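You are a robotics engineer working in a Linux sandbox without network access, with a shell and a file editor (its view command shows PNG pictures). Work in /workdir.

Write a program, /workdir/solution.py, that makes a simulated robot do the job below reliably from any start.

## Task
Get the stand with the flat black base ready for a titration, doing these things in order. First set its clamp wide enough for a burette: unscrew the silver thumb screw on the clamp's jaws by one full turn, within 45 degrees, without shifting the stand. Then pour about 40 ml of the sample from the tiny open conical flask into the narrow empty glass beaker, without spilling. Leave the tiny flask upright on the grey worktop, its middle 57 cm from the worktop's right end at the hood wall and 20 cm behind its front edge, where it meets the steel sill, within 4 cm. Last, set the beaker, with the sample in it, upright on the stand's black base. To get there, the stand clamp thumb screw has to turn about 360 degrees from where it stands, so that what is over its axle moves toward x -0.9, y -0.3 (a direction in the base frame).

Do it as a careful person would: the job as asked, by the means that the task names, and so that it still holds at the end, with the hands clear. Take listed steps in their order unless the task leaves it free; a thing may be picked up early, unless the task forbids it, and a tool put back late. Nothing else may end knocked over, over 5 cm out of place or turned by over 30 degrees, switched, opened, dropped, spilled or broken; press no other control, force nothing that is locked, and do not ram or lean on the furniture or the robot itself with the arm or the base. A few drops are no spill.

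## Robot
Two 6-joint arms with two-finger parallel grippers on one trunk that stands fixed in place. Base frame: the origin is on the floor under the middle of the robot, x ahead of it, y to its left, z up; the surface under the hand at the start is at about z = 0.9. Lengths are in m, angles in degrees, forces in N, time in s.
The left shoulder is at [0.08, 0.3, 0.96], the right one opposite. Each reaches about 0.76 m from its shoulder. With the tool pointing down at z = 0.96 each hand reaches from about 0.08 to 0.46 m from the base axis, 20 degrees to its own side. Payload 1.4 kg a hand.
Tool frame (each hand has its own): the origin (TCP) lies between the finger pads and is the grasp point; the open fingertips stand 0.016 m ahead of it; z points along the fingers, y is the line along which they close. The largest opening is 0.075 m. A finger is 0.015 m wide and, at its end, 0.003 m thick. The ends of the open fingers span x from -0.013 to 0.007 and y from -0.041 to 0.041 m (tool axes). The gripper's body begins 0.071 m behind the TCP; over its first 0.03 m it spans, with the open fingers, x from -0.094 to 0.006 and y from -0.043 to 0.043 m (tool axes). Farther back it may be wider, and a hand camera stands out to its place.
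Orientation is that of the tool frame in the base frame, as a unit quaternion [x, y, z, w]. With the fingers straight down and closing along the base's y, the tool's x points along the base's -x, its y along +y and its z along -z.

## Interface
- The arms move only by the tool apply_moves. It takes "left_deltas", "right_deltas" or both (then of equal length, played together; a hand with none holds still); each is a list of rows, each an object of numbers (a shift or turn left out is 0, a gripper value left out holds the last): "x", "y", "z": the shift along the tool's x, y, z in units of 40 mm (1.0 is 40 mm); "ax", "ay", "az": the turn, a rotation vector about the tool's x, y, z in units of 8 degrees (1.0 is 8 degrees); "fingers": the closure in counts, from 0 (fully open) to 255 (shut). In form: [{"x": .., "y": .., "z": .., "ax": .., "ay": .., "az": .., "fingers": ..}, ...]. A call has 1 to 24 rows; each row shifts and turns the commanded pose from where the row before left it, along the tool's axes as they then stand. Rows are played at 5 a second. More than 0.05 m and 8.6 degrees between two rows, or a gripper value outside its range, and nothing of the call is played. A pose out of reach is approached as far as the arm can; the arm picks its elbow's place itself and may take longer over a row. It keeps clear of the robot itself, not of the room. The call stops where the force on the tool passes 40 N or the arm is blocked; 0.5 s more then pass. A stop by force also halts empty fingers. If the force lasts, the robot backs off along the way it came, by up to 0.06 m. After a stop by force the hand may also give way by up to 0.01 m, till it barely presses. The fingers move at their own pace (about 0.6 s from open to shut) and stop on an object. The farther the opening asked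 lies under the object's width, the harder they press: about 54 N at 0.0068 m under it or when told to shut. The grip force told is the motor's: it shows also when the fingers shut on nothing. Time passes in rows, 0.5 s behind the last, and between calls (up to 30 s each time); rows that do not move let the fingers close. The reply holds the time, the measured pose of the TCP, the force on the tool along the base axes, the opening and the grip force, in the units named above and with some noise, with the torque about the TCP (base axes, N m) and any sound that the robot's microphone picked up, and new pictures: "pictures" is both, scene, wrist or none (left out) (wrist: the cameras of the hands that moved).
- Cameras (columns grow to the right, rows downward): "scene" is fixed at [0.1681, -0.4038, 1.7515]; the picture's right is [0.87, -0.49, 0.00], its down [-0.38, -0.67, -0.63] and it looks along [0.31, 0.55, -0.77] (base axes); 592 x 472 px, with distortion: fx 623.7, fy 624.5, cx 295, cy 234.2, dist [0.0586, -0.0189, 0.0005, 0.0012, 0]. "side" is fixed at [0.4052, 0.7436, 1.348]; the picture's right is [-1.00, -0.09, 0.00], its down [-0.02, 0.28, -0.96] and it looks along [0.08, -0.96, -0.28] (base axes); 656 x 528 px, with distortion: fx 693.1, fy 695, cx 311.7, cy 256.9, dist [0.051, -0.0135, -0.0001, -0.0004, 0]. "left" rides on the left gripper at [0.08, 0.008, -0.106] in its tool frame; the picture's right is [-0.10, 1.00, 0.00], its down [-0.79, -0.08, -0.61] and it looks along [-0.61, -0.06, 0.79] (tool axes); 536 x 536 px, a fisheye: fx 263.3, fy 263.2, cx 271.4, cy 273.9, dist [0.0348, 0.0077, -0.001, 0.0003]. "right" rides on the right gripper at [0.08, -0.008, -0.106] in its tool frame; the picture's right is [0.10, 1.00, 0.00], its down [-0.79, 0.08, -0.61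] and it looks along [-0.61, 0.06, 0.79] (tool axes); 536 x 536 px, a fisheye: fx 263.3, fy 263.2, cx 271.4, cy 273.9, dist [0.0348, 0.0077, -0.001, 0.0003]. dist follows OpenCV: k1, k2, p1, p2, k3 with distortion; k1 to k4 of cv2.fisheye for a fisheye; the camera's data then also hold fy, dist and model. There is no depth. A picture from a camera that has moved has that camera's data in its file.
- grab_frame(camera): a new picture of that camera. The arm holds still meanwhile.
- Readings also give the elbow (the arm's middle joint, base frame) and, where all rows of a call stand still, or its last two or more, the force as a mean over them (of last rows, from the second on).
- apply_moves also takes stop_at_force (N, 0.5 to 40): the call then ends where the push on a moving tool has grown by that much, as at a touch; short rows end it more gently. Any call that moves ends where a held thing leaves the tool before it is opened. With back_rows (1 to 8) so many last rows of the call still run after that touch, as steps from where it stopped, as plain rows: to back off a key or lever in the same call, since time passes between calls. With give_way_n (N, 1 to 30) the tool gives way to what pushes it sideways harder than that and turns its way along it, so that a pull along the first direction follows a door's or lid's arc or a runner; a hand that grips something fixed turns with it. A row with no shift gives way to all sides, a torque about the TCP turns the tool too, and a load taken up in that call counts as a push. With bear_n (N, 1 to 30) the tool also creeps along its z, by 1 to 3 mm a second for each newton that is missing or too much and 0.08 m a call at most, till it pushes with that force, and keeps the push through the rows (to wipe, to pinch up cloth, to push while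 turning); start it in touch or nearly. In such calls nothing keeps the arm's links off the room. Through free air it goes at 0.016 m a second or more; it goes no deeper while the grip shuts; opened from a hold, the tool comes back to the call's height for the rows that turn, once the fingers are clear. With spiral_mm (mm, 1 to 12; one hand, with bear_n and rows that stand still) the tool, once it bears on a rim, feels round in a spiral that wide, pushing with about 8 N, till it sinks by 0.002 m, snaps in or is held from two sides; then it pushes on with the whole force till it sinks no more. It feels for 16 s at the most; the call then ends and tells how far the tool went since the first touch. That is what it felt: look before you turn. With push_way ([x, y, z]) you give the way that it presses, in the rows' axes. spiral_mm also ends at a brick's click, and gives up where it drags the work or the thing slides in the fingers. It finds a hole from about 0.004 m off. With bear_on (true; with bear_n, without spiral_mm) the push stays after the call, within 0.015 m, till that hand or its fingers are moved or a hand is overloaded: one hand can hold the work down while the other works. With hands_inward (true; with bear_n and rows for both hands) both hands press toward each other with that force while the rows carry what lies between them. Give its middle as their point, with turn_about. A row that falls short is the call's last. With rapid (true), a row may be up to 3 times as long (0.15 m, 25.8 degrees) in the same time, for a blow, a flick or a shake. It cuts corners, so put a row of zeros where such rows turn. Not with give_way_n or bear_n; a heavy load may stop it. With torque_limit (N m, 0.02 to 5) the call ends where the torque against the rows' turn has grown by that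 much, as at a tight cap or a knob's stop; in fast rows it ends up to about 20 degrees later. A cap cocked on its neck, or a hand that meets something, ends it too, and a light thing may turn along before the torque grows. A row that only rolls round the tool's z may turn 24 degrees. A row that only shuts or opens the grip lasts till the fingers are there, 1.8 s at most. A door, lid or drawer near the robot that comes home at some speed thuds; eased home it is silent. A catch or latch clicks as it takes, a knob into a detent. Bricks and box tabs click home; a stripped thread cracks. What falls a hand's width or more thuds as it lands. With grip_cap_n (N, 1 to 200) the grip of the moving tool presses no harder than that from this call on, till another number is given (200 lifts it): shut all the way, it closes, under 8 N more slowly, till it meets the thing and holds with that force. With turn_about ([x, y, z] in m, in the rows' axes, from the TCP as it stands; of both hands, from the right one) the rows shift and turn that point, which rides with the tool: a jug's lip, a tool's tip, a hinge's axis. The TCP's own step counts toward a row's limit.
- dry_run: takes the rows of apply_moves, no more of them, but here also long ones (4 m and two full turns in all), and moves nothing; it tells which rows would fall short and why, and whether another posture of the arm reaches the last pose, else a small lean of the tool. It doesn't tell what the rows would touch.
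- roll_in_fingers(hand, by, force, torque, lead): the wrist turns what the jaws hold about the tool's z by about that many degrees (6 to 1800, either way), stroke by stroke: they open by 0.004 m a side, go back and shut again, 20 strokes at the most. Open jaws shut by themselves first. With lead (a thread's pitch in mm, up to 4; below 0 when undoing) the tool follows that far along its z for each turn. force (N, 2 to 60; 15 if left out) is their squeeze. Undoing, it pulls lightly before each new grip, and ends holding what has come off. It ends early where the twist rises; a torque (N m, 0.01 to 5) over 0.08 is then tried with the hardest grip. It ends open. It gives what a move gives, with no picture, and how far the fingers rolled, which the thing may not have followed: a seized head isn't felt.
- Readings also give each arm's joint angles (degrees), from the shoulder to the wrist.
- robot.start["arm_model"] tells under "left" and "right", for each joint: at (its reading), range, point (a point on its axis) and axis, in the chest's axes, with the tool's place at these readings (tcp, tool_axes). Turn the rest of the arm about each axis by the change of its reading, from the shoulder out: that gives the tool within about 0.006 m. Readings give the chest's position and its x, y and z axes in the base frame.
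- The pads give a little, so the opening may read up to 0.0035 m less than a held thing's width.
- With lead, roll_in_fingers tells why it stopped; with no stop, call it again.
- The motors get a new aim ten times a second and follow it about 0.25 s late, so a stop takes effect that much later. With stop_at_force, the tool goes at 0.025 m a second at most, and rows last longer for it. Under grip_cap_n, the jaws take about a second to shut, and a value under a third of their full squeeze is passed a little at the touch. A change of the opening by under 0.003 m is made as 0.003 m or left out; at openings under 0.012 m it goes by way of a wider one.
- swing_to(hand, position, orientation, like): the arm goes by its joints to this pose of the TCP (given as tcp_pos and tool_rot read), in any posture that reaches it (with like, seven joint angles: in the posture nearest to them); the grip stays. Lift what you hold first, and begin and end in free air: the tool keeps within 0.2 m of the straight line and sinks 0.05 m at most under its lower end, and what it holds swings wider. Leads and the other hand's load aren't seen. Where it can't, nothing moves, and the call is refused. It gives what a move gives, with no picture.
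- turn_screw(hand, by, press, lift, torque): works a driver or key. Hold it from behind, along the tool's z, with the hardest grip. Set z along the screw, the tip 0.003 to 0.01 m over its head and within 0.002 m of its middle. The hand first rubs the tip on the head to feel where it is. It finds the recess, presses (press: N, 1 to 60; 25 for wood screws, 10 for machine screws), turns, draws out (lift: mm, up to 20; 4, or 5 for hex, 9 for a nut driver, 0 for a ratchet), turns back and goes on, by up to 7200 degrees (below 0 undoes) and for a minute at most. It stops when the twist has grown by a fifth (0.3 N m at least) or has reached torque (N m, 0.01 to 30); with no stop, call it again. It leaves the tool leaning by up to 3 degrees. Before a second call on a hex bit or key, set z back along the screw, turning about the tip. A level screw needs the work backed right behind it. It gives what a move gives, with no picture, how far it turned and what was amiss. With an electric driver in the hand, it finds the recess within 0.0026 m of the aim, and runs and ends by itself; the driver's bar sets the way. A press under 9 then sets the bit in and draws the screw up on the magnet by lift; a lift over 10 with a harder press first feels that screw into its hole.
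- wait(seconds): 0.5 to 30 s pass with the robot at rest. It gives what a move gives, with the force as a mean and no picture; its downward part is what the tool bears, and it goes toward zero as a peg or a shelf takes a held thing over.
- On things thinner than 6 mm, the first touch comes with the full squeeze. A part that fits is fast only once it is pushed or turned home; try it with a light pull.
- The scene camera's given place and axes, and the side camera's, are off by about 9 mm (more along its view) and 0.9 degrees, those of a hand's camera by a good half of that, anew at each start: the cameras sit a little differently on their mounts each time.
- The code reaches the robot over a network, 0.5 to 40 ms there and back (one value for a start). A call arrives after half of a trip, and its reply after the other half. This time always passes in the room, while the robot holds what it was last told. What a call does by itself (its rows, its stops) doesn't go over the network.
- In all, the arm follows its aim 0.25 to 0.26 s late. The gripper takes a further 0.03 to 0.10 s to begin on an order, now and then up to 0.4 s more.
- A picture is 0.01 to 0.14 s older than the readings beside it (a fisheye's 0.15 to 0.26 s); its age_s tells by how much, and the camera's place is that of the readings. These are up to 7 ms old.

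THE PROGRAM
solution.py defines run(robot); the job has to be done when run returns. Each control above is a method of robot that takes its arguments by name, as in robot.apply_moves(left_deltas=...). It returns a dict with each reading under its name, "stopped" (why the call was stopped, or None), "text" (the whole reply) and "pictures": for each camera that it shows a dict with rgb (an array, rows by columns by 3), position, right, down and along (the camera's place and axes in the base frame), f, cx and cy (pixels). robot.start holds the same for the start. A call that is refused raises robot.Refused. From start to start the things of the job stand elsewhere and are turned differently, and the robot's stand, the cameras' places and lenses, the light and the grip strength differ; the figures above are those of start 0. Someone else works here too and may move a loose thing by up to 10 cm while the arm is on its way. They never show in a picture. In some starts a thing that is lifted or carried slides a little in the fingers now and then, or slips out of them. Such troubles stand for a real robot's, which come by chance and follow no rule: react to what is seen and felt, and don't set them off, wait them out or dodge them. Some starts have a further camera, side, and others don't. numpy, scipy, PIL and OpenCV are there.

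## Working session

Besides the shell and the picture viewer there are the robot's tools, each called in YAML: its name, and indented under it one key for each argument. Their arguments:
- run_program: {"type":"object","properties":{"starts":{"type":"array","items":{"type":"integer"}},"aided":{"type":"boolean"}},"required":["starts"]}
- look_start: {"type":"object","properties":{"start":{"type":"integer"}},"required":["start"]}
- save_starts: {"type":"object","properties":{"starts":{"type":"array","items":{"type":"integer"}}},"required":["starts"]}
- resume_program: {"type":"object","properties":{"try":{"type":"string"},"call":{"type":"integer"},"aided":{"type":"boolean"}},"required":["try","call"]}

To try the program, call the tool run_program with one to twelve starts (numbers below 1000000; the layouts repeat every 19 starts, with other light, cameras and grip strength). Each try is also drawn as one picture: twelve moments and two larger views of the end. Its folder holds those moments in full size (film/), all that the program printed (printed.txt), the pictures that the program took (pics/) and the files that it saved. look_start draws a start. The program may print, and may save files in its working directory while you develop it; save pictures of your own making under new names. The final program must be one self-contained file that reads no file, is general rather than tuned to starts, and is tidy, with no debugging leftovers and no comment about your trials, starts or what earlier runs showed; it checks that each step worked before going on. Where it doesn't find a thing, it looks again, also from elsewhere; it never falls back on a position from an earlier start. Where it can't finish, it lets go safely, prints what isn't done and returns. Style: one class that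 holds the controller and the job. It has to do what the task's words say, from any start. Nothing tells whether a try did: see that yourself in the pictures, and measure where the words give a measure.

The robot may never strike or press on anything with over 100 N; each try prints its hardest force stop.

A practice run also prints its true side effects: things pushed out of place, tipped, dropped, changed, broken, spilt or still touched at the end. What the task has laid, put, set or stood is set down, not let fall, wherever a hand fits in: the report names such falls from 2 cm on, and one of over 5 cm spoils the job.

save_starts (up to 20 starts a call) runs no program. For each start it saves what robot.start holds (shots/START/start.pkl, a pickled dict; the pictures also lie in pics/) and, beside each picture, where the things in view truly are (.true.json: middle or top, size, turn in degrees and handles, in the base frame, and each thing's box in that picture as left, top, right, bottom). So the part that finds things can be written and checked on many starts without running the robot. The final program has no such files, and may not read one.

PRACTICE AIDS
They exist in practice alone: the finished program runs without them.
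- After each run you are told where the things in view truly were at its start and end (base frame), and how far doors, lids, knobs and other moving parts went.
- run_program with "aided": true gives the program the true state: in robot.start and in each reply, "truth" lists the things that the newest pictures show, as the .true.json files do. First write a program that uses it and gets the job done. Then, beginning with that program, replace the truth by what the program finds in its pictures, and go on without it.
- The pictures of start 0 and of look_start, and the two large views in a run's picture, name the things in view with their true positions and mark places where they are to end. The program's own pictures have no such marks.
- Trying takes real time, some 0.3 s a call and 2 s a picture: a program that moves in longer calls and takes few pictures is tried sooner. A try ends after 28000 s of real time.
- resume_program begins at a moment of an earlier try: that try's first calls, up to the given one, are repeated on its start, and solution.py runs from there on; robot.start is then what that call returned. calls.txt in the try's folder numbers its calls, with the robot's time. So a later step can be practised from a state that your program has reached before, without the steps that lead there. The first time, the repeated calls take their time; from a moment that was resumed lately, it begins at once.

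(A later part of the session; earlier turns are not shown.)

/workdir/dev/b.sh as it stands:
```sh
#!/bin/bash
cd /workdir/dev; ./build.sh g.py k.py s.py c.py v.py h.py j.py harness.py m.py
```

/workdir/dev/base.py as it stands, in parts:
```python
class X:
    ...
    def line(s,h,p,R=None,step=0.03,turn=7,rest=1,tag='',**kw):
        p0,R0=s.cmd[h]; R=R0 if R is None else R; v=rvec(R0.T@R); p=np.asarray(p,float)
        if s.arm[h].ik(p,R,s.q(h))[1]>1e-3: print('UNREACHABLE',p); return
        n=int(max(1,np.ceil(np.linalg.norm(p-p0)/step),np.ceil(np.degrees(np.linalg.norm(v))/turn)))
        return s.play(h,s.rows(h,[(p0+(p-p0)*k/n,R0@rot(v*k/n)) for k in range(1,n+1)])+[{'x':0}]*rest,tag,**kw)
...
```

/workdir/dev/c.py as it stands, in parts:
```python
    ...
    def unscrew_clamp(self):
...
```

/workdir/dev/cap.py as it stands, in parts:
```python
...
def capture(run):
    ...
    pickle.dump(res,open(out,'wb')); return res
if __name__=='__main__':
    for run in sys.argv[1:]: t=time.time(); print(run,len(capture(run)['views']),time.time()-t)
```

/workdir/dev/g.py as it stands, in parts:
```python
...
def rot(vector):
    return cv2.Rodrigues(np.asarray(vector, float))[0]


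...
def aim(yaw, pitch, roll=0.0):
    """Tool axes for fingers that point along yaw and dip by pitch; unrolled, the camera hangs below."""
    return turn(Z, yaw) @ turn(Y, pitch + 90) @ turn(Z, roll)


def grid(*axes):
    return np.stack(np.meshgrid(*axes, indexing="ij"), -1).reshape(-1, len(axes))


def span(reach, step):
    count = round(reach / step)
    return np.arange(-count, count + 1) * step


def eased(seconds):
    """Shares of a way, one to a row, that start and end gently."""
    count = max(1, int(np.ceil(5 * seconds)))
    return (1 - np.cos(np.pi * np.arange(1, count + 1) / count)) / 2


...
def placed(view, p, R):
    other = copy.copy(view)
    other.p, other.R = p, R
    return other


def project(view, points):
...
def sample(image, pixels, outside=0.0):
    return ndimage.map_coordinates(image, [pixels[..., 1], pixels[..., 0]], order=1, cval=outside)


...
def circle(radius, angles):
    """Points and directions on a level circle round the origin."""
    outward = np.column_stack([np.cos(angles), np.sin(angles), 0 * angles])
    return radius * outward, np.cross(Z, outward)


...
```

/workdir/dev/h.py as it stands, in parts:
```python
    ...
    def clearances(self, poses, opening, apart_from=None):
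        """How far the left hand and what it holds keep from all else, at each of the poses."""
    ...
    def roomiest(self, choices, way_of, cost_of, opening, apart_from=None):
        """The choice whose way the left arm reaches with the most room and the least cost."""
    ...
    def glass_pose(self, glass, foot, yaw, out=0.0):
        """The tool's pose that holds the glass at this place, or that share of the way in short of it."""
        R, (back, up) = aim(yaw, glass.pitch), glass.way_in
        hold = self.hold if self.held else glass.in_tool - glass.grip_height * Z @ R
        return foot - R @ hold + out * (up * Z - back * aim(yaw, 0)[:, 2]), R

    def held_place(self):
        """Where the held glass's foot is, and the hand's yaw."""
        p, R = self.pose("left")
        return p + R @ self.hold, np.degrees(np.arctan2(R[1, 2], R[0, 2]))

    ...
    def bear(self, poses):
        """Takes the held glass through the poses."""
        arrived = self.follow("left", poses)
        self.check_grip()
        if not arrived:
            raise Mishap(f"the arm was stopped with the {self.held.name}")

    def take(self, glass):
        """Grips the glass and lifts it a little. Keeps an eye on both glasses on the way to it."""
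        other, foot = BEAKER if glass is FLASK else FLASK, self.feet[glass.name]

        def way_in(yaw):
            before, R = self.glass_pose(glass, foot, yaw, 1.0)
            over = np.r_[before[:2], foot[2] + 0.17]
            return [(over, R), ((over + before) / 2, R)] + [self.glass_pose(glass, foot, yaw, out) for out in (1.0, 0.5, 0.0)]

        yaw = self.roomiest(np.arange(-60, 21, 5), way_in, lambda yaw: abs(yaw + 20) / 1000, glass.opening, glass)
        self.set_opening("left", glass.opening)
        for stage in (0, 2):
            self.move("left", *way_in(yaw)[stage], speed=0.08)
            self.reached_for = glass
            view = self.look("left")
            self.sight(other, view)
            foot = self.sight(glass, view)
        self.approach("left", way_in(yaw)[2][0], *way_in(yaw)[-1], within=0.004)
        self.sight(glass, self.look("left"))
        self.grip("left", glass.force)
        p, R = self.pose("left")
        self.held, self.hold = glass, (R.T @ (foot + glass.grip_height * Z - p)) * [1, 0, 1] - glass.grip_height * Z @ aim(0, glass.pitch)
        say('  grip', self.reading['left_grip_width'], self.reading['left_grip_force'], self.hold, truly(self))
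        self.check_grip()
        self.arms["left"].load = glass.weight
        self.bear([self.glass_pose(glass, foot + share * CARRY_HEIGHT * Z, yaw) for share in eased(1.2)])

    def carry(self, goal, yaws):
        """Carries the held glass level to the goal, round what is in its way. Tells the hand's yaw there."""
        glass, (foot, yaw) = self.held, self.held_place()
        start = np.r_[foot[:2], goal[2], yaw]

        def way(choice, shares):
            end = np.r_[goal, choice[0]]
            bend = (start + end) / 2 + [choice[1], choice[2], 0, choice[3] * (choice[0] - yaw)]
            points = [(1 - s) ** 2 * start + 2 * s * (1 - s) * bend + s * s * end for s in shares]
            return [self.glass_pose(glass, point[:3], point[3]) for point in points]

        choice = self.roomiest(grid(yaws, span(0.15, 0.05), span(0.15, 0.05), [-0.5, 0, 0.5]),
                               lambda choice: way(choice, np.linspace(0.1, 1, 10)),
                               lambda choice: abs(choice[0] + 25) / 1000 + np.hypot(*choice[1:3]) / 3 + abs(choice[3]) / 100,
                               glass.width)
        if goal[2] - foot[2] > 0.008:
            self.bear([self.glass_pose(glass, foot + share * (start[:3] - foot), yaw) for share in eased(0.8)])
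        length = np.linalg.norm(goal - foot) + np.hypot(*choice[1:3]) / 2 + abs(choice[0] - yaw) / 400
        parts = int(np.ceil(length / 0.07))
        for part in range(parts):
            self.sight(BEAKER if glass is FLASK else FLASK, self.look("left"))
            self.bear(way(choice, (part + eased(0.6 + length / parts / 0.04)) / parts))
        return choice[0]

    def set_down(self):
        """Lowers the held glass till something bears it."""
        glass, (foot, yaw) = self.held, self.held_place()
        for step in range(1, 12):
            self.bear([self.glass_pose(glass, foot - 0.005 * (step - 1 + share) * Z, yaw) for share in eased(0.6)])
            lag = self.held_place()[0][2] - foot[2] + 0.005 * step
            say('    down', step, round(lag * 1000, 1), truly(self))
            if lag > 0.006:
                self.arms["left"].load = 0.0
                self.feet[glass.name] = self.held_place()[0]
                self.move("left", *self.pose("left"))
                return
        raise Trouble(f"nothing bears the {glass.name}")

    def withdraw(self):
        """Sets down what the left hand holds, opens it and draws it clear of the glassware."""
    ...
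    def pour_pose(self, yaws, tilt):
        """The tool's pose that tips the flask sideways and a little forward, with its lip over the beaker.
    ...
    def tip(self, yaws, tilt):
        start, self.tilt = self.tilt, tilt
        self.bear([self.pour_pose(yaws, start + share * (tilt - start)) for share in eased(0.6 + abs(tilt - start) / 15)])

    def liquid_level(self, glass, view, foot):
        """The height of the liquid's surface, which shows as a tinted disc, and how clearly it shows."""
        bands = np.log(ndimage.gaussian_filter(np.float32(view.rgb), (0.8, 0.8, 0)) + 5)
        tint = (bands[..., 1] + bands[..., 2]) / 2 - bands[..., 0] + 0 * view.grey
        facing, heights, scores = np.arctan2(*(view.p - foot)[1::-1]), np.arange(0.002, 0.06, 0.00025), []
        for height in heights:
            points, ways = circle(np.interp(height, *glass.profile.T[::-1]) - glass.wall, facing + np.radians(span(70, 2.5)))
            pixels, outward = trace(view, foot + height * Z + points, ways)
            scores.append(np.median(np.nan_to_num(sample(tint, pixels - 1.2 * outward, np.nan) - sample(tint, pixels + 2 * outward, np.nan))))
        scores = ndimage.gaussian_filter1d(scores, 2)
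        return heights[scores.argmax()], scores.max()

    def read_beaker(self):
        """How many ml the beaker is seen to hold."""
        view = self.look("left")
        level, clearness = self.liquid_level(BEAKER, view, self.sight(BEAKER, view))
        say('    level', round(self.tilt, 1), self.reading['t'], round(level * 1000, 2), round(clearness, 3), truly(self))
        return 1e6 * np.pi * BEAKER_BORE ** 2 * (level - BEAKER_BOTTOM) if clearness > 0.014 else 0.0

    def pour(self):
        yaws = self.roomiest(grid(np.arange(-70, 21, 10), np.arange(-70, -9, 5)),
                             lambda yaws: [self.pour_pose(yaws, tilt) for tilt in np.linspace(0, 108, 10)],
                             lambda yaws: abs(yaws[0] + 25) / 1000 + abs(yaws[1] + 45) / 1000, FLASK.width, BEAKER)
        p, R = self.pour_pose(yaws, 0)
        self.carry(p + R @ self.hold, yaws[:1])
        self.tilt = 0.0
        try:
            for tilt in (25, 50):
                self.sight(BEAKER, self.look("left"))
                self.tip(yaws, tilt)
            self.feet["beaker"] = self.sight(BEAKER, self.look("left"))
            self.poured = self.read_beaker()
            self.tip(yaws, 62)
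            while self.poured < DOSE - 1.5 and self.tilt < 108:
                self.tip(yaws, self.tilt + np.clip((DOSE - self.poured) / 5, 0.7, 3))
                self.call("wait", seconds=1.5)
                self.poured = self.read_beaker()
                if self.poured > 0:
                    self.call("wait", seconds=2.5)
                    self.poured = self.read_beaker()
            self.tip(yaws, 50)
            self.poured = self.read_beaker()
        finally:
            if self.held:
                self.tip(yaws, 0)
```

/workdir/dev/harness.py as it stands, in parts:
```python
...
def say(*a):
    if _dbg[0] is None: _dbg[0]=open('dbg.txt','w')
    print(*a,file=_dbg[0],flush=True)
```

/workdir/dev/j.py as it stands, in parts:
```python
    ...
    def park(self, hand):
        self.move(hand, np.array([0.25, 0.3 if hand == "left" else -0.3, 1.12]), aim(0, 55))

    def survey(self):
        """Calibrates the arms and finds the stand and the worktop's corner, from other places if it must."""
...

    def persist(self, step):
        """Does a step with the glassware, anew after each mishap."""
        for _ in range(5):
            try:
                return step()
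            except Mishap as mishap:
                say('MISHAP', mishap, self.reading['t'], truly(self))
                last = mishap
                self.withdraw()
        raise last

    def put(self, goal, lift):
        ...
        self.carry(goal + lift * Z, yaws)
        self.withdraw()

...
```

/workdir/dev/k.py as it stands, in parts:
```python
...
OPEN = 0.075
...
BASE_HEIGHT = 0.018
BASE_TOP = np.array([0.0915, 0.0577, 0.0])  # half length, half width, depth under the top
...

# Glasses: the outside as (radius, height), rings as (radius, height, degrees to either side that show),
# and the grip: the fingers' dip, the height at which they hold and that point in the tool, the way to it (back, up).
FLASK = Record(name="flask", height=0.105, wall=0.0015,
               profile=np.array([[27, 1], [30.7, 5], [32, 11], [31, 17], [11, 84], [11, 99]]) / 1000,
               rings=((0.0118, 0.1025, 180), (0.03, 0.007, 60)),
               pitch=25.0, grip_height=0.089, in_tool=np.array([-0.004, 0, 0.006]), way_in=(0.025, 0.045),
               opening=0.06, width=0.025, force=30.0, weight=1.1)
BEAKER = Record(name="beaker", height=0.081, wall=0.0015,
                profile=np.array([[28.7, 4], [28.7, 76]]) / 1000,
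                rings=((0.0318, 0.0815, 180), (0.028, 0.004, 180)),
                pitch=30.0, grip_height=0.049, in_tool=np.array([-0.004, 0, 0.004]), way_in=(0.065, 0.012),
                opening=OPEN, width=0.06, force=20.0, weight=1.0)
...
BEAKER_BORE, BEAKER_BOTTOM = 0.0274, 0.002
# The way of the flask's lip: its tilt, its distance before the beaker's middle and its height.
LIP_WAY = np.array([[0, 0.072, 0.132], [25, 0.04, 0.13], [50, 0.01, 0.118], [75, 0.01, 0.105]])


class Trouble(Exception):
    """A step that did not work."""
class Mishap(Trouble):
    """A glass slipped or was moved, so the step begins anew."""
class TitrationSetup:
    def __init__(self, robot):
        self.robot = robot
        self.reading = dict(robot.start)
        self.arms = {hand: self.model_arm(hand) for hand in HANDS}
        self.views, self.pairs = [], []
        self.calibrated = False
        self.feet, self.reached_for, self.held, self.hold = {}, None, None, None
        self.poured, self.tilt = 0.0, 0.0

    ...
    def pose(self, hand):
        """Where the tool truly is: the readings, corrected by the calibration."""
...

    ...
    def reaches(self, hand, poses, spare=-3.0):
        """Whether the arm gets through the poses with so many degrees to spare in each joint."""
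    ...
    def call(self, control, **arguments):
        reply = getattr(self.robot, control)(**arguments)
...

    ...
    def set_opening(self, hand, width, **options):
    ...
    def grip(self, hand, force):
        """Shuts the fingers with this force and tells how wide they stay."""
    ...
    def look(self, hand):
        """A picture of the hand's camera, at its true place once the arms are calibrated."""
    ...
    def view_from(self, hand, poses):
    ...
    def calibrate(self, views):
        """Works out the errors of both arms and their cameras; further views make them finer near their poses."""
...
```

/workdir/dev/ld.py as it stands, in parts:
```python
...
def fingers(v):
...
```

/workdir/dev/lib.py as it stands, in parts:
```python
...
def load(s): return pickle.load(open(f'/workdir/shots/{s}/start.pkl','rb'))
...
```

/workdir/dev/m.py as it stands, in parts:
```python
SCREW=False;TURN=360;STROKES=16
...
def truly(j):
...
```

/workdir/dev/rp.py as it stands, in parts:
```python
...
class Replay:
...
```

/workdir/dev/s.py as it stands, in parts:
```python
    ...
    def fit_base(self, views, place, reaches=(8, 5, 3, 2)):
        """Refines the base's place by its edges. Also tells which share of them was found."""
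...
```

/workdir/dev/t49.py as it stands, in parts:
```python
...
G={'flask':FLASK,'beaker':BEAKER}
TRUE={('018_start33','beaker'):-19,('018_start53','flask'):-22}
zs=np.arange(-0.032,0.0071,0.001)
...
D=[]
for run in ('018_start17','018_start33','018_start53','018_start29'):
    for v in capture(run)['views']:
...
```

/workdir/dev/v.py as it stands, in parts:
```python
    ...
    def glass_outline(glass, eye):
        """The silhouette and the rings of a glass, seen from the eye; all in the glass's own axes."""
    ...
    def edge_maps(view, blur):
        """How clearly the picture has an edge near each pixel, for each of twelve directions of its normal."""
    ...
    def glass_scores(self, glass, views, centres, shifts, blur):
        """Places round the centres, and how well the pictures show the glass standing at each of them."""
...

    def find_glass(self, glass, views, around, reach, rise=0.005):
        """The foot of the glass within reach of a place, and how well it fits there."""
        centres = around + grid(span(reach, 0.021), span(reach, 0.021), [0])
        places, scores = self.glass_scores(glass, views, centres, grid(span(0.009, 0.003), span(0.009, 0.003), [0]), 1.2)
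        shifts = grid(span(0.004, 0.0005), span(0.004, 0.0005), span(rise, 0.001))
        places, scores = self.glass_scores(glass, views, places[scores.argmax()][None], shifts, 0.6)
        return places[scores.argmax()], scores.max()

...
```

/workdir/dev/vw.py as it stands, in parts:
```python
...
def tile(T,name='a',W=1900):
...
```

```bash
cd /workdir/dev; export OMP_NUM_THREADS=1; cat > t51.py <<'E'
from ld import *
from cap import capture
import copy
j=TitrationSetup.__new__(TitrationSetup)
G={'flask':FLASK,'beaker':BEAKER}
TRUE={('018_start33','beaker'):-19,('018_start53','flask'):-22}
def var(g,prof,*rings):
    q=copy.copy(g); q.rings=rings
    if prof is not None: q.profile=np.array(prof)/1000
    return q
VAR={'flask':[var(FLASK,None,(0.013,0.105,80),(0.03,0.007,65),(0.0295,0.004,70)),
  var(FLASK,[[31,17],[21,50]],(0.013,0.105,80),(0.03,0.007,65),(0.0295,0.004,70)),
  var(FLASK,[[31,17],[21,50]],(0.013,0.105,80),(0.0298,0.0055,80)),
  var(FLASK,[[30.7, 5], [32, 11], [31, 17],[21,50]],(0.013,0.105,80),(0.0298,0.0055,70)),
  var(FLASK,[[30.7, 5], [31.5, 11], [30.5, 17],[21,50]],(0.013,0.105,80),(0.03,0.007,65),(0.0295,0.004,70)),
  var(FLASK,[[30.7, 5], [31.5, 11], [30.5, 17],[11,84]],(0.013,0.105,80),(0.0118,0.1025,180),(0.03,0.007,65),(0.0295,0.004,70)),
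  ],
 'beaker':[var(BEAKER,[[28.7,4],[28.7,20]],(0.0318,0.0815,180),(0.027,0.001,70)),
  var(BEAKER,[[28.7,4],[28.7,20]],(0.0318,0.0815,180),(0.027,0.001,70),(0.0285,0.003,70)),
  var(BEAKER,[[28.7,4],[28.7,20]],(0.0318,0.0815,80),(0.027,0.001,70),(0.0285,0.003,70)),
  var(BEAKER,[[28.7,4],[28.7,20]],(0.0318,0.0815,80),(0.0275,0.0015,80)),
  var(BEAKER,None,(0.0318,0.0815,180),(0.027,0.001,70),(0.028,0.004,180))]}
RES={}
for run in ('018_start17','018_start33','018_start53','018_start29'):
    for v in capture(run)['views']:
        if v.held and (v.tilt<=50 or v.call%4==0) and not(run[-2:]=='33' and v.call>146):
            g=G[v.held]; p,R=v.tool; m=j.edge_maps(v,1.0); j.edge_maps=lambda view,blur:m; true=TRUE.get((run,v.held),0)
            for k,q in enumerate(VAR[v.held]):
                ax=R@aim(0,g.pitch).T; foot=p+R@v.hold; own=placed(v,(v.p-foot)@ax,ax.T@v.R)
                pl,sc=j.glass_scores(q,[own],np.outer(np.arange(-0.03,0.007,0.005),Z),grid(span(.01,.002),span(.002,.001),span(.002,.001)),1.0)
                d=np.abs(pl[:,2]*1000-true); RES.setdefault((v.held,k),[]).append((sc[d<=5].max()-sc[d>=9].max(),pl[sc.argmax(),2]*1000-true,sc.max()))
            del j.edge_maps
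for k,r in RES.items():
    r=np.array(r); print(k,len(r),'margin',np.percentile(r[:,0],[0,10,50]).round(3),'err',np.percentile(r[:,1],[0,10,50,90,100]).round(1),'score',np.percentile(r[:,2],[0,50]).round(2))
E
python3 t51.py
```

```text
('flask', 0) 57 margin [0.025 0.053 0.122] err [-4.  -2.4 -1.   0.   1. ] score [0.18 0.25]
('flask', 1) 57 margin [0.057 0.079 0.153] err [-3. -2. -1.  1.  4.] score [0.15 0.28]
('flask', 2) 57 margin [0.044 0.075 0.147] err [-3. -2.  0.  2.  4.] score [0.17 0.28]
('flask', 3) 57 margin [0.059 0.076 0.151] err [-5. -2.  0.  1.  5.] score [0.17 0.29]
('flask', 4) 57 margin [0.048 0.091 0.155] err [-2.  -2.  -1.   1.4  4. ] score [0.14 0.28]
('flask', 5) 57 margin [0.046 0.063 0.112] err [-4. -2.  0.  2.  3.] score [0.16 0.22]
('beaker', 0) 12 margin [-0.011  0.034  0.11 ] err [ 0.   0.   2.   5.9 16. ] score [0.18 0.21]
('beaker', 1) 12 margin [0.    0.058 0.111] err [0.  0.  1.  5.9 6. ] score [0.17 0.22]
('beaker', 2) 12 margin [0.014 0.03  0.078] err [-1.  -1.   1.   6.9  7. ] score [0.17 0.21]
('beaker', 3) 12 margin [0.013 0.02  0.065] err [-2.  -0.9  1.5  7.   7. ] score [0.13 0.21]
('beaker', 4) 12 margin [-0.005  0.008  0.079] err [-2.  -2.   0.5  5.9 15. ] score [0.15 0.17]
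```

```bash
cd /workdir/dev; export OMP_NUM_THREADS=1; cat > t52.py <<'E'
from ld import *
from cap import capture
j=TitrationSetup.__new__(TitrationSetup)
hs=np.arange(0.0,0.04,0.00025)
def curves(v,foot):
    bands=np.log(ndimage.gaussian_filter(np.float32(v.rgb),(0.8,0.8,0))+5)+0*v.grey[...,None]
    f=np.arctan2(*(v.p-foot)[1::-1]); pts,_=circle(0.0275,f+np.radians(span(70,1.5)))
    px=project(v,foot+pts+np.arange(-0.006,0.046,0.00025)[:,None,None]*Z)
    return np.stack([sample(bands[...,k],px,np.nan) for k in range(3)],-1)
if __name__=='__main__':
  D=[]
  for run in ('018_start17','018_start33','018_start53','018_start29'):
    for v in capture(run)['views']:
        if v.held=='flask' and v.tilt>=50:
            foot,s=j.find_glass(BEAKER,[v],v.feet['beaker'],0,rise=0); D.append((run[-2:],v.call,v.tilt,foot-v.feet['beaker'],curves(v,foot)))
  pickle.dump(D,open('t52.pkl','wb'))
  T=[]
  for run,c,tilt,d,U in D:
    if tilt in(50,83) or tilt>85:
        t=np.nan_to_num(np.dstack([U[...,1]-U[...,0],U[...,2]-U[...,1]])); t-=np.median(t,(0,1))
        im=np.clip(128+1500*t[::-1,:,0],0,255).astype(np.uint8); im=cv2.cvtColor(cv2.resize(im,(140,260)),cv2.COLOR_GRAY2BGR)
        cv2.putText(im,'%s %d %d'%(run,c,tilt),(3,12),0,0.45,(0,255,255),1)
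        for z in range(0,41,10): y=int((46-z)*5); cv2.line(im,(0,y),(8,y),(0,0,255),1)
        T.append(im)
  tile(T,W=1700)
E
python3 t52.py
```

```text
(no output)
```

View /workdir/pics/a.png

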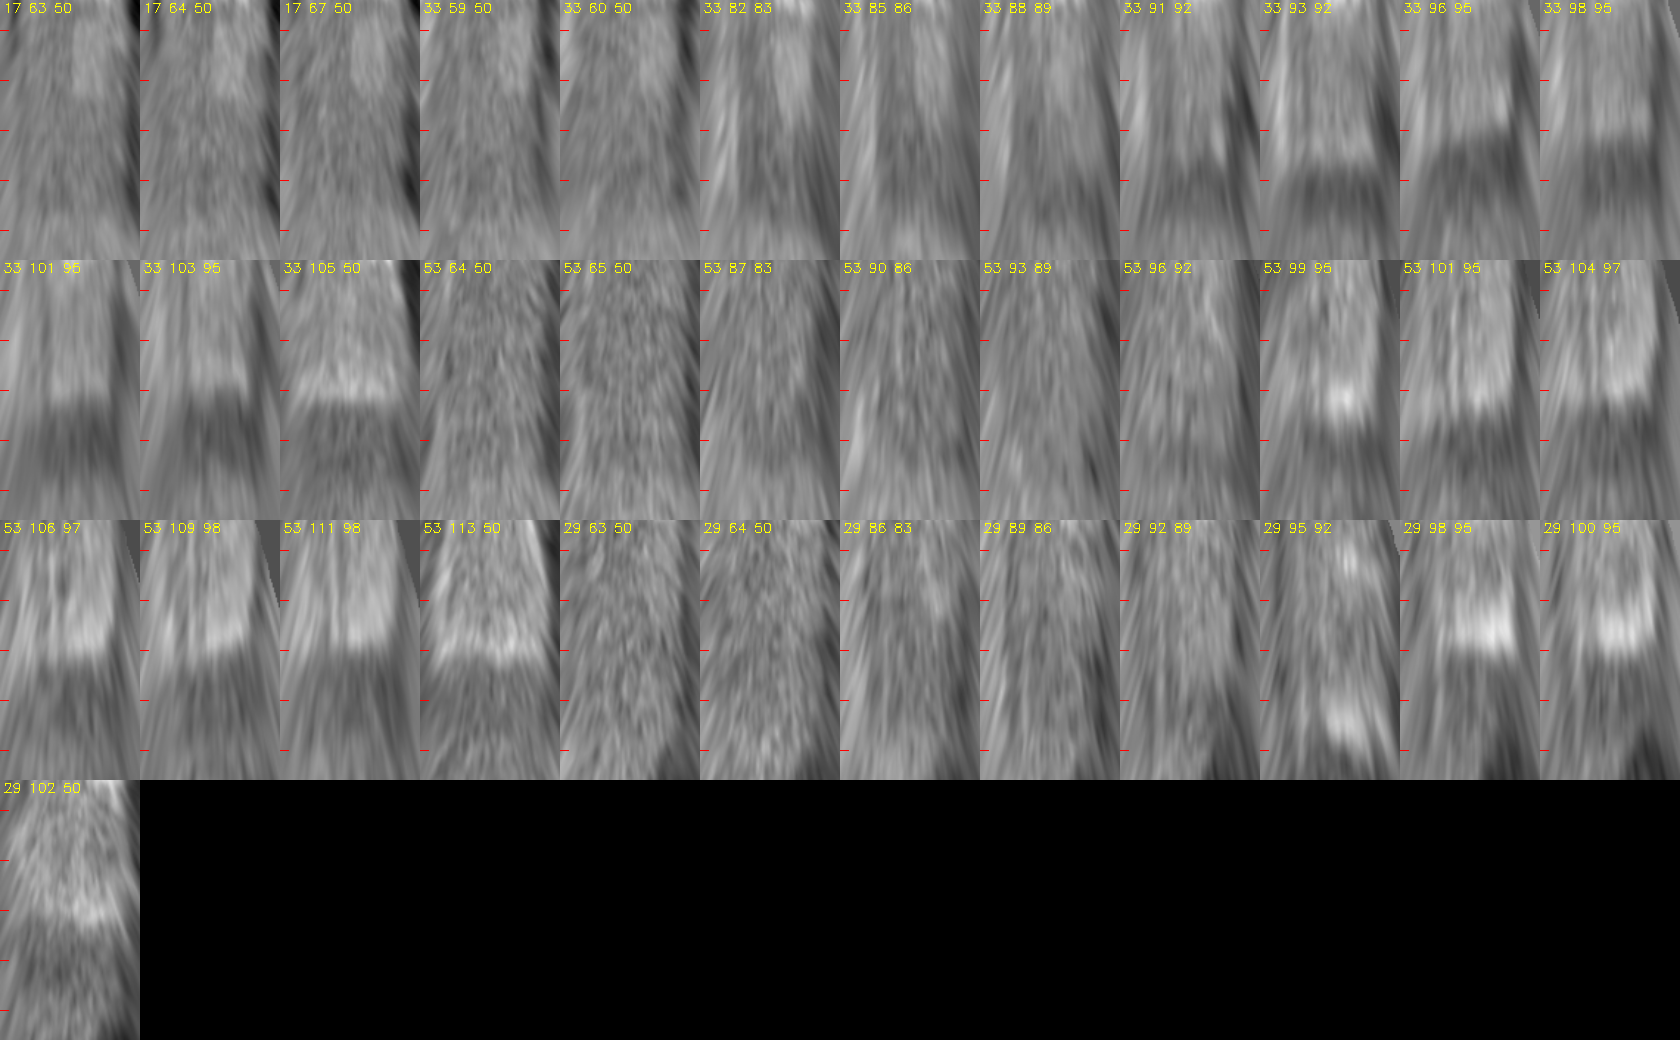

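```bash
cd /workdir/dev; export OMP_NUM_THREADS=1; cat > t53.py <<'E'
import pickle,numpy as np
from scipy import ndimage
import warnings; warnings.simplefilter('ignore')
D=pickle.load(open('t52.pkl','rb')); H=np.arange(-0.006,0.046,0.00025)*1000
last=None
for run,c,tilt,d,U in D:
    if run!=last: print('\n',run,end=': '); last=run
    t=U[...,1]-U[...,0]; out=''
    for sig,half,fn in((6,37,np.nanmean),):
        s=ndimage.gaussian_filter1d(t[:,47-half:47+half],sig,axis=0,order=1)*sig*np.sqrt(2*np.pi)
        for fn in (np.nanmean,np.nanmedian):
            m=np.nan_to_num(fn(s,1)); ok=(H>7)&(H<32); k=np.flatnonzero(ok)[m[ok].argmax()]; out+=' %.1f/%.0f'%(H[k],m[k]*1000)
    print('%d°%s'%(tilt,out),end=' |')
E
python3 t53.py
```

```text
 17: 50° 26.8/5 27.8/4 |50° 25.3/6 24.5/7 |50° 27.3/5 27.5/6 |
 33: 50° 27.5/5 28.5/4 |50° 28.3/6 28.0/6 |65° 24.8/6 26.5/6 |68° 21.5/4 24.8/4 |71° 25.5/5 25.0/4 |74° 25.0/4 23.3/5 |77° 24.3/4 23.0/5 |80° 24.0/5 24.0/5 |83° 20.0/7 20.5/7 |86° 20.0/5 20.3/5 |89° 11.3/6 11.8/6 |92° 13.5/10 13.5/8 |92° 12.5/19 12.5/22 |95° 18.3/16 18.5/18 |95° 18.0/15 18.5/18 |95° 17.3/15 18.0/17 |95° 19.3/15 18.5/18 |50° 17.3/29 17.3/30 |
 53: 50° 28.8/5 29.0/4 |50° 10.8/4 11.0/5 |65° 15.3/2 16.0/3 |68° 24.5/5 24.8/5 |71° 13.8/3 13.8/4 |74° 13.8/2 14.5/3 |77° 20.5/4 20.0/4 |80° 14.5/2 16.0/2 |83° 18.5/2 16.5/3 |86° 24.0/2 21.3/2 |89° 31.8/1 11.0/1 |92° 10.0/7 9.8/7 |95° 14.0/20 13.8/21 |95° 15.0/19 15.5/19 |97° 17.3/23 17.5/24 |97° 18.0/22 17.8/22 |98° 18.8/18 17.5/19 |98° 20.0/23 19.5/23 |50° 17.8/27 18.0/28 |
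 29: 50° 30.5/4 22.8/4 |50° 26.0/5 26.8/6 |65° 27.8/5 28.5/4 |68° 25.8/3 14.8/2 |71° 17.3/5 17.3/6 |74° 11.5/5 11.0/5 |77° 12.5/5 28.8/7 |80° 26.3/5 26.5/6 |83° 30.0/4 30.0/6 |86° 27.0/5 27.5/6 |89° 12.8/8 12.5/9 |92° 31.8/5 28.3/6 |95° 19.5/26 19.8/34 |95° 19.5/23 20.3/23 |50° 17.3/23 17.0/22 |
```

```bash
cd /workdir/dev; export OMP_NUM_THREADS=1; mkdir -p old/v18; cp g.py k.py s.py c.py v.py h.py j.py m.py old/v18/; python3 - <<'E'
import re
def sub(f,a,b):
    s=open(f).read(); assert s.count(a)==1,(f,a,s.count(a)); open(f,'w').write(s.replace(a,b))
# constants
s=open('k.py').read(); a=s.index('# Glasses: the outside'); b=s.index('# The way of the flask')
s=s[:a]+'''# A glass: its outside as (radius, height); rings as (radius, height, degrees to either side that show); the edges
# that tell how high it hangs in the fingers; and its grip: the fingers' dip, the height at which they hold,
# that point in the tool, and the way to it (back, up).
FLASK = Record(name="flask", height=0.105,
               profile=np.array([[27, 1], [30.7, 5], [32, 11], [31, 17], [11, 84], [11, 99]]) / 1000,
               rings=((0.0118, 0.1025, 180), (0.03, 0.007, 60)),
               hanging=Record(profile=np.array([[31, 17], [21, 50]]) / 1000,
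                              rings=((0.013, 0.105, 80), (0.03, 0.007, 65), (0.0295, 0.004, 70))),
               pitch=25.0, grip_height=0.089, in_tool=np.array([-0.004, 0, 0.006]), way_in=(0.025, 0.045),
               opening=0.06, width=0.025, force=30.0, weight=1.1)
BEAKER = Record(name="beaker", height=0.081,
                profile=np.array([[28.7, 4], [28.7, 76]]) / 1000,
                rings=((0.0318, 0.0815, 180), (0.028, 0.004, 180)),
                hanging=Record(profile=np.array([[28.7, 4], [28.7, 20]]) / 1000,
                               rings=((0.0318, 0.0815, 180), (0.027, 0.001, 70), (0.0285, 0.003, 70))),
                pitch=30.0, grip_height=0.049, in_tool=np.array([-0.004, 0, 0.004]), way_in=(0.065, 0.012),
                opening=OPEN, width=0.06, force=20.0, weight=1.0)
CARRY_HEIGHT = 0.024
FLASK_FROM_CORNER = np.array([0.2, 0.57, 0.0])
BEAKER_ON_BASE = np.array([-0.024, -0.016, 0.0])
DOSE = 40.0  # ml
BEAKER_BORE = 0.0275
BEAKER_SCALE = np.array([[0.0044, 0.0524], [0, 120]])  # heights and the ml that its marks give
'''+s[b:]
open('k.py','w').write(s)

s=open('v.py').read(); a=s.index('    def find_glass')
s=s[:a]+'''    def on_ground(self, places):
        """The places, at the height of what lies under them: the stand's base or the worktop."""
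        over_base = (np.abs((places - self.base[:3]) @ rot(self.base[3] * Z)) < BASE_TOP)[..., :2].all(-1, keepdims=True)
        return places * [1, 1, 0] + (self.base[2] - BASE_HEIGHT * ~over_base) * Z

    def refine_glass(self, glass, views, centres, rise):
        """The foot of the glass near one of the centres, and how well it fits there."""
        places, scores = self.glass_scores(glass, views, centres, grid(span(0.009, 0.003), span(0.009, 0.003), [0]), 1.2)
        shifts = grid(span(0.004, 0.0005), span(0.004, 0.0005), span(rise, 0.001))
        places, scores = self.glass_scores(glass, views, places[scores.argmax()][None], shifts, 0.6)
        return places[scores.argmax()], scores.max()

    def find_glass(self, glass, views, around, reach):
        return self.refine_glass(glass, views, self.on_ground(around + grid(span(reach, 0.021), span(reach, 0.021), [0])), 0.005)

    def sight(self, glass, view):
        """The glass's foot as the picture shows it near its known place, or None if it is not there."""
        known = self.feet[glass.name]
        shown = np.isfinite(sample(view.grey, project(view, known + self.glass_outline(glass, view.p - known)[0]), np.nan)).mean()
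        if shown < 0.5:
            return known
        foot, score = self.refine_glass(glass, [view], known[None], 0)
        say('      sight', glass.name, round(shown, 2), round(score / shown, 3), ((foot - known) * 1000).round(1))
        return foot if score > 0.14 * shown and np.linalg.norm(foot - known) < 0.011 else None

    def check_glasses(self, needed=None):
        """Takes a picture. The needed glass has to be at its place, and no other may show at a new one."""
        view = self.look("left")
        if self.held:
            self.check_slide(view)
        for glass in (FLASK, BEAKER):
            if glass is self.held or self.sight(glass, view) is not None:
                continue
            foot, score = self.find_glass(glass, [view], self.feet[glass.name], 0.11)
            say('      search', glass.name, round(score, 3), ((foot - self.feet[glass.name]) * 1000).round(1))
            if glass is needed or score > 0.22 and np.linalg.norm(foot - self.feet[glass.name]) > 0.03:
                raise Mishap(f"the {glass.name} is not where it was")
        return view

    def check_slide(self, view):
        """Finds the held glass in the picture and notes how far it has slid down between the fingers."""
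        (p, R), upright = self.pose("left"), aim(0, self.held.pitch)
        axes = R @ upright.T
        own = placed(view, (view.p - p - R @ self.hold) @ axes, axes.T @ view.R)
        places, scores = self.glass_scores(self.held.hanging, [own], np.outer(np.arange(-6, 2), 0.005 * Z),
                                           grid(span(0.01, 0.002), span(0.004, 0.001), span(0.002, 0.001)), 1.0)
        lower = places[:, 2] < -0.007
        say('      slide', round(scores[~lower].max(), 3), round(scores[lower].max(), 3), (places[scores.argmax()] * 1000).round())
        if scores[lower].max() > scores[~lower].max() + 0.015:
            self.hold, self.slid = self.hold + places[scores.argmax(), 2] * Z @ upright, True

    def survey_glassware(self):
        """Finds both glasses from several sides, and from farther off if it must."""
        self.set_opening("left", OPEN)
        middle = self.on_ground(np.mean(list(self.feet.values()), 0))
        for distance in (0.22, 0.26, 0.3):
            poses = [(middle + 0.04 * Z - aim(*angles) @ ([0.05, 0, -0.106] + distance * Z), aim(*angles))
                     for angles in ((-12, 32), (-38, 48), (0, 56))]
            views = self.view_from("left", [pose for pose, gap in zip(poses, self.clearances(poses, OPEN)) if gap > 0.01])
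            if len(views) < 2:
                continue
            self.calibrate(views)
            found = {glass.name: self.find_glass(glass, views, middle, 0.21) for glass in (FLASK, BEAKER)}
            say('  glassware', len(views), *[(n, f.round(3), round(float(s), 2)) for n, (f, s) in found.items()], truly(self))
            if min(score for _, score in found.values()) > 0.16:
                self.feet = {name: foot for name, (foot, _) in found.items()}
                return views
        raise Trouble("the flask and the beaker were not both found standing")
'''
open('v.py','w').write(s)

sub('k.py','self.feet, self.reached_for, self.held, self.hold = {}, None, None, None\n        self.poured, self.tilt = 0.0, 0.0',
 'self.feet, self.reached_for, self.held, self.hold, self.slid = {}, None, None, None, False\n        self.poured, self.tilt = 0.0, 0.0')
sub('h.py','''        """Grips the glass and lifts it a little. Keeps an eye on both glasses on the way to it."""
        other, foot = BEAKER if glass is FLASK else FLASK, self.feet[glass.name]
''','''        """Grips the glass and lifts it a little. Keeps an eye on both glasses on the way to it."""
        foot = self.feet[glass.name]
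''')
sub('h.py','''            view = self.look("left")
            self.sight(other, view)
            foot = self.sight(glass, view)
''','''            self.check_glasses(glass)
''')
sub('h.py','''        self.sight(glass, self.look("left"))
        self.grip("left", glass.force)
        p, R = self.pose("left")
        self.held, self.hold = glass, (R.T''','''        self.check_glasses(glass)
        self.grip("left", glass.force)
        p, R = self.pose("left")
        self.held, self.slid = glass, False
        self.hold = (R.T''')
sub('h.py','''for share in eased(1.2)])
''','''for share in eased(1.2)])
        self.check_glasses()
        self.check_firm()

    def check_firm(self):
        if self.slid:
            raise Mishap(f"the {self.held.name} has slid in the fingers")
''')
sub('h.py','''        if goal[2] - foot[2] > 0.008:
            self.bear([self.glass_pose(glass, foot + share * (start[:3] - foot), yaw) for share in eased(0.8)])
''','')
sub('h.py','''            self.sight(BEAKER if glass is FLASK else FLASK, self.look("left"))
            self.bear(way(choice, (part + eased(0.6 + length / parts / 0.04)) / parts))
        return choice[0]
''','''            foot, heading = self.held_place()
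            if goal[2] - foot[2] > 0.008:
                self.bear([self.glass_pose(glass, foot + share * (goal - foot) * Z, heading) for share in eased(0.8)])
            self.bear(way(choice, (part + eased(0.6 + length / parts / 0.04)) / parts))
            self.check_glasses()
''')
sub('h.py','''round what is in its way. Tells the hand's yaw there."""''','''round what is in its way; the hand ends at one of the yaws."""''')
s=open('h.py').read(); a=s.index('        for step in range(1, 12):'); b=s.index('                self.arms["left"].load = 0.0\n                self.feet')
s=s[:a]+'''        for depth in np.arange(0, 0.07, 0.005):
            self.bear([self.glass_pose(glass, foot - (depth + 0.005 * share) * Z, yaw) for share in eased(0.6)])
            place = self.held_place()[0]
            lag, over = place[2] - foot[2] + depth + 0.005, place[2] - self.on_ground(place)[2]
            say('    down', round(lag * 1000, 1), round(over * 1000, 1), truly(self))
            if lag > (0.006 if over < 0.007 else 0.013):
'''+s[b:].replace("self.feet[glass.name] = self.held_place()[0]","self.feet[glass.name] = place")
a=s.index('    def liquid_level')
s=s[:a]+'''    def read_beaker(self):
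        """How many ml the beaker is seen to hold. The liquid's surface shows as a greenish disc."""
        view = self.check_glasses(BEAKER)
        self.check_firm()
        foot, heights = self.sight(BEAKER, view), np.arange(0.0, 0.04, 0.00025)
        bands = np.log(ndimage.gaussian_filter(np.float32(view.rgb), (0.8, 0.8, 0)) + 5)
        near_side = circle(BEAKER_BORE, np.arctan2(*(view.p - foot)[1::-1]) + np.radians(span(55, 1.5)))[0]
        tints = sample(bands[..., 1] - bands[..., 0] + 0 * view.grey, project(view, foot + near_side + heights[:, None, None] * Z), np.nan)
        steps = 15 * np.nan_to_num(ndimage.gaussian_filter1d(tints, 6, axis=0, order=1)).mean(1) * (np.abs(heights - 0.02) < 0.013)
        say('    level', round(self.tilt, 1), self.reading['t'], round(heights[steps.argmax()] * 1000, 2), round(float(steps.max()), 3), truly(self))
        return np.interp(heights[steps.argmax()], *BEAKER_SCALE) if steps.max() > 0.011 else 0.0

    def pour(self):
        """Tips the flask step by step till the beaker shows the dose, and checks that with the flow stopped."""
        yaws = self.roomiest(grid(np.arange(-70, 21, 10), np.arange(-70, -9, 5)),
                             lambda yaws: [self.pour_pose(yaws, tilt) for tilt in np.linspace(0, LAST_TILT, 10)],
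                             lambda yaws: abs(yaws[0] + 25) / 1000 + abs(yaws[1] + 45) / 1000, FLASK.width, BEAKER)
        p, R = self.pour_pose(yaws, 0)
        self.carry(p + R @ self.hold, yaws[:1])
        self.tilt, farthest = 0.0, 62.0
        try:
            for tilt in (25, 50):
                self.check_glasses(BEAKER)
                self.check_firm()
                self.tip(yaws, tilt)
            self.poured = self.read_beaker()
            while self.poured < DOSE - 6 and farthest < LAST_TILT:
                while self.poured < DOSE and farthest < LAST_TILT:
                    farthest += np.clip((DOSE + 2 - self.poured) / 5, 0.7, 3 if farthest < 85 else 2)
                    self.tip(yaws, farthest)
                    self.call("wait", seconds=4.0 if self.poured else 2.0)
                    self.poured = self.read_beaker()
                self.tip(yaws, 50)
                self.call("wait", seconds=1.0)
                self.poured = self.read_beaker()
        finally:
            if self.held:
                self.tip(yaws, 0)
'''
open('h.py','w').write(s)
sub('k.py','''[75, 0.01, 0.105]])
''','''[75, 0.01, 0.105]])
LAST_TILT = 108.0
''')
s=open('j.py').read(); a=s.index('    def persist')
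s=s[:a]+'''    def put(self, goal):
        """Carries the held glass to the goal and leaves it there."""
        yaws = [yaw for yaw in range(-60, 11, 10) if self.reaches("left", [self.glass_pose(self.held, goal + 0.09 * Z, yaw, 1.0)], 8)]
        self.carry(goal + CARRY_HEIGHT * Z, yaws)
        self.withdraw()

    def serve_sample(self):
        """Looks at the glassware and does the next step that is due, till all of them hold."""
        near = self.on_ground(self.base[:3] + 0.1 * Y)
        self.feet = {glass.name: self.find_glass(glass, self.views[:8], near, 0.23)[0] for glass in (FLASK, BEAKER)}
        for _ in range(10):
            views = self.survey_glassware()
            say('  base', self.base, self.fit_base(views, self.base))
            flask_goal, beaker_goal = self.corner + FLASK_FROM_CORNER, self.base[:3] + rot(self.base[3] * Z) @ BEAKER_ON_BASE
            try:
                if self.poured < DOSE - 6 or np.linalg.norm(self.feet["flask"] - flask_goal) > 0.022:
                    self.take(FLASK)
                    if self.poured < DOSE - 6:
                        self.pour()
                    self.put(flask_goal)
                elif np.linalg.norm(self.feet["beaker"] - beaker_goal) > 0.018:
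                    self.take(BEAKER)
                    self.put(beaker_goal)
                else:
                    return
            except Mishap as mishap:
                say('MISHAP', mishap, self.reading['t'], truly(self))
                self.withdraw()
        raise Trouble("the glassware does not stay in the fingers or at its place")

    def work(self):
        self.survey()
        if SCREW:
            self.unscrew_clamp()
            self.park("right")
        self.serve_sample()
        self.park("left")
'''
open('j.py','w').write(s)
E
./b.sh; cat > t54.py <<'E'
from ld import *
from cap import capture
G={'flask':FLASK,'beaker':BEAKER}
for run in sys.argv[1:]:
    C=capture(run); r=rp.Replay(run); j=TitrationSetup(r); j.base=C['base']; print(run)
    for v in C['views'][16:]:
        if not v.feet or (v.held is None and v.opening>0.07 and v.call<45): continue
        if run[-2:]=='53' and not(v.call in(54,64,111,113) or 135<v.call<190): continue
        if run[-2:]=='33' and not(v.call>100): continue
        j.feet=dict(v.feet); j.held=G.get(v.held); j.hold=v.hold; j.slid=False; j.tilt=v.tilt; j.pose=lambda h:v.tool; j.look=lambda h:v; out=[]
        S.say=lambda *a:out.append(' '.join(map(str,a)).strip())
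        try:
            j.check_glasses()
            if v.held=='flask' and v.tilt>=50: j.slid=False; out.clear(); out.append(round(j.read_beaker(),1))
        except Mishap as m: out.append(m)
        print(v.call,*out,sep=' | ')
E
python3 t54.py 018_start53 018_start33 | cut -c1-200
```

```text
018_start53
54 | slide 0.134 0.282 [  4.   0. -24.] | sight beaker 0.51 0.228 [0.5 1.5 0. ]
64 | slide 0.274 0.155 [6. 0. 0.] | sight beaker 0.92 0.255 [-0.5  1.   0. ] | sight beaker 0.92 0.255 [-0.5  1.   0. ] | level 50 0.0 28.5 0.005 t[0.531, 0.153, 0.953]/0/0.9 n[0.433, 0.092, 0.941]/0/
111 | slide 0.299 0.092 [10.  0. -1.] | sight beaker 0.64 0.25 [-1.   0.5  0. ] | sight beaker 0.64 0.25 [-1.   0.5  0. ] | level 98.3 0.0 20.0 0.022 t[0.531, 0.153, 0.953]/0/0.9 n[0.433, 0.092, 0.941
113 | slide 0.265 0.12 [10.  0.  0.] | sight beaker 0.93 0.248 [1.  1.5 0. ] | sight beaker 0.93 0.248 [1.  1.5 0. ] | level 50 0.0 17.75 0.027 t[0.531, 0.153, 0.953]/0/0.9 n[0.433, 0.092, 0.941]/0/0.
137 | sight flask 1.0 0.065 [-5.5  1.   0. ] | search flask 0.236 [  1.5  -8.  -20.7] | sight beaker 1.0 0.269 [-2.  -1.5  0. ]
140 | sight flask 1.0 0.199 [11.  -1.5  0. ] | search flask 0.204 [12.  -1.5 -0.5] | sight beaker 1.0 0.236 [0.5 0.5 0. ]
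142 | sight flask 1.0 0.186 [-13.   2.   0.] | search flask 0.338 [116.   -4.    4.5] | the flask is not where it was
145 | sight flask 1.0 0.2 [ 6.  -4.5  0. ] | sight beaker 0.91 0.267 [4.5 1.5 0. ]
150 | slide 0.17 0.109 [4. 1. 1.] | sight flask 1.0 0.076 [-11.   -3.5   0. ] | search flask 0.212 [48.  -2.   1.5]
165 | sight flask 1.0 0.164 [-2. -1.  0.] | sight beaker 1.0 0.289 [-3.  0.  0.]
167 | sight flask 1.0 0.25 [-1.  0.  0.] | sight beaker 1.0 0.289 [-3.5  1.   0. ]
169 | sight flask 1.0 0.234 [-0.5 -1.5  0. ] | sight beaker 1.0 0.286 [-3.5 -1.   0. ]
172 | sight flask 1.0 0.208 [13.  -1.5  0. ] | search flask 0.202 [ 5.  -1.5  1.6] | sight beaker 1.0 0.249 [-0.5 -0.5  0. ]
174 | sight flask 1.0 0.191 [6. 1. 0.] | sight beaker 1.0 0.178 [ 7.  -2.5  0. ]
177 | sight flask 1.0 0.16 [-9.5 -4.5  0. ] | sight beaker 0.86 0.192 [ 4.5 -1.   0. ]
182 | slide 0.203 0.096 [10. -2.  6.] | sight flask 1.0 0.071 [13.   0.5  0. ] | search flask 0.203 [60.  -0.5  1.6]
018_start33
101 | slide 0.231 0.112 [10.  0. -3.] | sight beaker 0.66 0.266 [ 1.  -0.5  0. ] | sight beaker 0.66 0.266 [ 1.  -0.5  0. ] | level 95.7 0.0 17.25 0.015 t[0.48, 0.057, 0.953]/0/0.9 n[0.507, -0.033, 0.
103 | slide 0.254 0.115 [10.  0. -3.] | sight beaker 0.66 0.251 [0.5 0.  0. ] | sight beaker 0.66 0.251 [0.5 0.  0. ] | level 95.7 0.0 19.25 0.015 t[0.48, 0.057, 0.953]/0/0.9 n[0.507, -0.033, 0.941]/0
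105 | slide 0.276 0.142 [10.  0. -1.] | sight beaker 0.87 0.272 [3.5 2.5 0. ] | sight beaker 0.87 0.272 [3.5 2.5 0. ] | level 50 0.0 17.25 0.029 t[0.48, 0.057, 0.953]/0/0.9 n[0.507, -0.033, 0.941]/0/0
107 | slide 0.29 0.103 [10.  0. -1.] | sight beaker 1.0 0.25 [1.5 2.5 0. ]
109 | slide 0.295 0.134 [10.  0. -1.] | sight beaker 1.0 0.234 [0.5 1.  0. ]
111 | slide 0.322 0.139 [10.  0. -1.] | sight beaker 1.0 0.218 [1.5 2.  0. ]
113 | slide 0.292 0.156 [10.  0. -1.] | sight beaker 1.0 0.253 [1.5 3.5 0. ]
128 | sight flask 1.0 0.226 [ 6.  -2.5  0. ] | sight beaker 1.0 0.296 [-0.5  3.5  0. ]
130 | sight flask 1.0 0.377 [ 7.5 -0.5  0. ] | sight beaker 1.0 0.318 [0.5 3.5 0. ]
133 | sight flask 1.0 0.257 [ 0. -1.  0.] | sight beaker 1.0 0.298 [ 0.5 -1.   0. ]
135 | sight flask 1.0 0.213 [-9.5 -2.   0. ] | sight beaker 1.0 0.247 [ 1.  -0.5  0. ]
138 | sight flask 0.92 0.18 [-12.   -3.5   0. ] | search flask 0.199 [ 31. -19.   3.] | sight beaker 0.92 0.286 [ 2.  -0.5  0. ]
143 | slide 0.192 0.2 [  6.   4. -16.] | sight flask 0.87 0.201 [0. 0. 0.]
145 | slide 0.177 0.224 [  6.   3. -16.] | sight flask 0.9 0.191 [-1.5 -1.5  0. ]
147 | slide 0.14 0.214 [  2.   3. -17.] | sight flask 1.0 0.208 [-3.  -4.5  0. ]
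149 | slide 0.13 0.194 [ -2.   4. -14.] | sight flask 1.0 0.175 [-7.5 -8.5  0. ] | search flask 0.209 [55.  6.  1.]
```

```bash
cd /workdir/dev; export OMP_NUM_THREADS=1; python3 - <<'E'
def sub(f,a,b,n=1):
    s=open(f).read(); assert s.count(a)==n,(f,a,s.count(a)); open(f,'w').write(s.replace(a,b))
s=open('v.py').read(); a=s.index('    def sight'); b=s.index('    def check_slide')
s=s[:a]+'''    def sight(self, glass, view):
        """The glass's foot as the picture shows it, if its known place is in view. Raises Mishap where it is gone."""
        known = self.feet[glass.name]
        shown = np.isfinite(sample(view.grey, project(view, known + self.glass_outline(glass, view.p - known)[0]), np.nan)).mean()
        if shown < 0.5:
            return known
        foot, score = self.refine_glass(glass, [view], known[None], 0)
        say('      sight', glass.name, round(shown, 2), round(score / shown, 3), ((foot - known) * 1000).round(1))
        if score < 0.14 * shown or np.linalg.norm(foot - known) > 0.011:
            raise Mishap(f"the {glass.name} is not where it was")
        return foot

    def check_glasses(self):
        """Sees to it that the glass at hand and the beaker are where they should be. Gives the picture."""
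        view = self.look("left")
        if self.held:
            self.check_slide(view)
        elif self.reached_for is FLASK:
            self.sight(FLASK, view)
        if self.held is not BEAKER:
            self.sight(BEAKER, view)
        return view

'''+s[b:]
open('v.py','w').write(s)
sub('v.py','grid(span(0.01, 0.002), span(0.004, 0.001), span(0.002, 0.001))','grid(span(0.012, 0.002), span(0.006, 0.001), span(0.002, 0.001))')
sub('v.py','''        if scores[lower].max() > scores[~lower].max() + 0.015:
            self.hold, self.slid = self.hold + places[scores.argmax(), 2] * Z @ upright, True''','''        if scores[lower].max() > scores[~lower].max() - 0.01:
            self.hold, self.slid = self.hold + places[lower][scores[lower].argmax(), 2] * Z @ upright, True''')
sub('h.py','self.check_glasses(glass)','self.check_glasses()',2)
sub('h.py','self.check_glasses(BEAKER)','self.check_glasses()',2)
E
./b.sh; sed -i 's/j.feet=dict(v.feet);/j.feet=dict(v.feet); j.reached_for=None; v.hold=None if v.hold is None else v.hold.copy();/' t54.py; python3 t54.py 018_start33 | tail -5 | cut -c1-200
```

```text
138 | sight beaker 0.92 0.286 [ 2.  -0.5  0. ]
143 | slide 0.192 0.2 [  6.   4. -16.]
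145 | slide 0.177 0.224 [  6.   3. -16.]
147 | slide 0.144 0.214 [  2.   3. -17.]
149 | slide 0.13 0.194 [ -2.   4. -14.]
```

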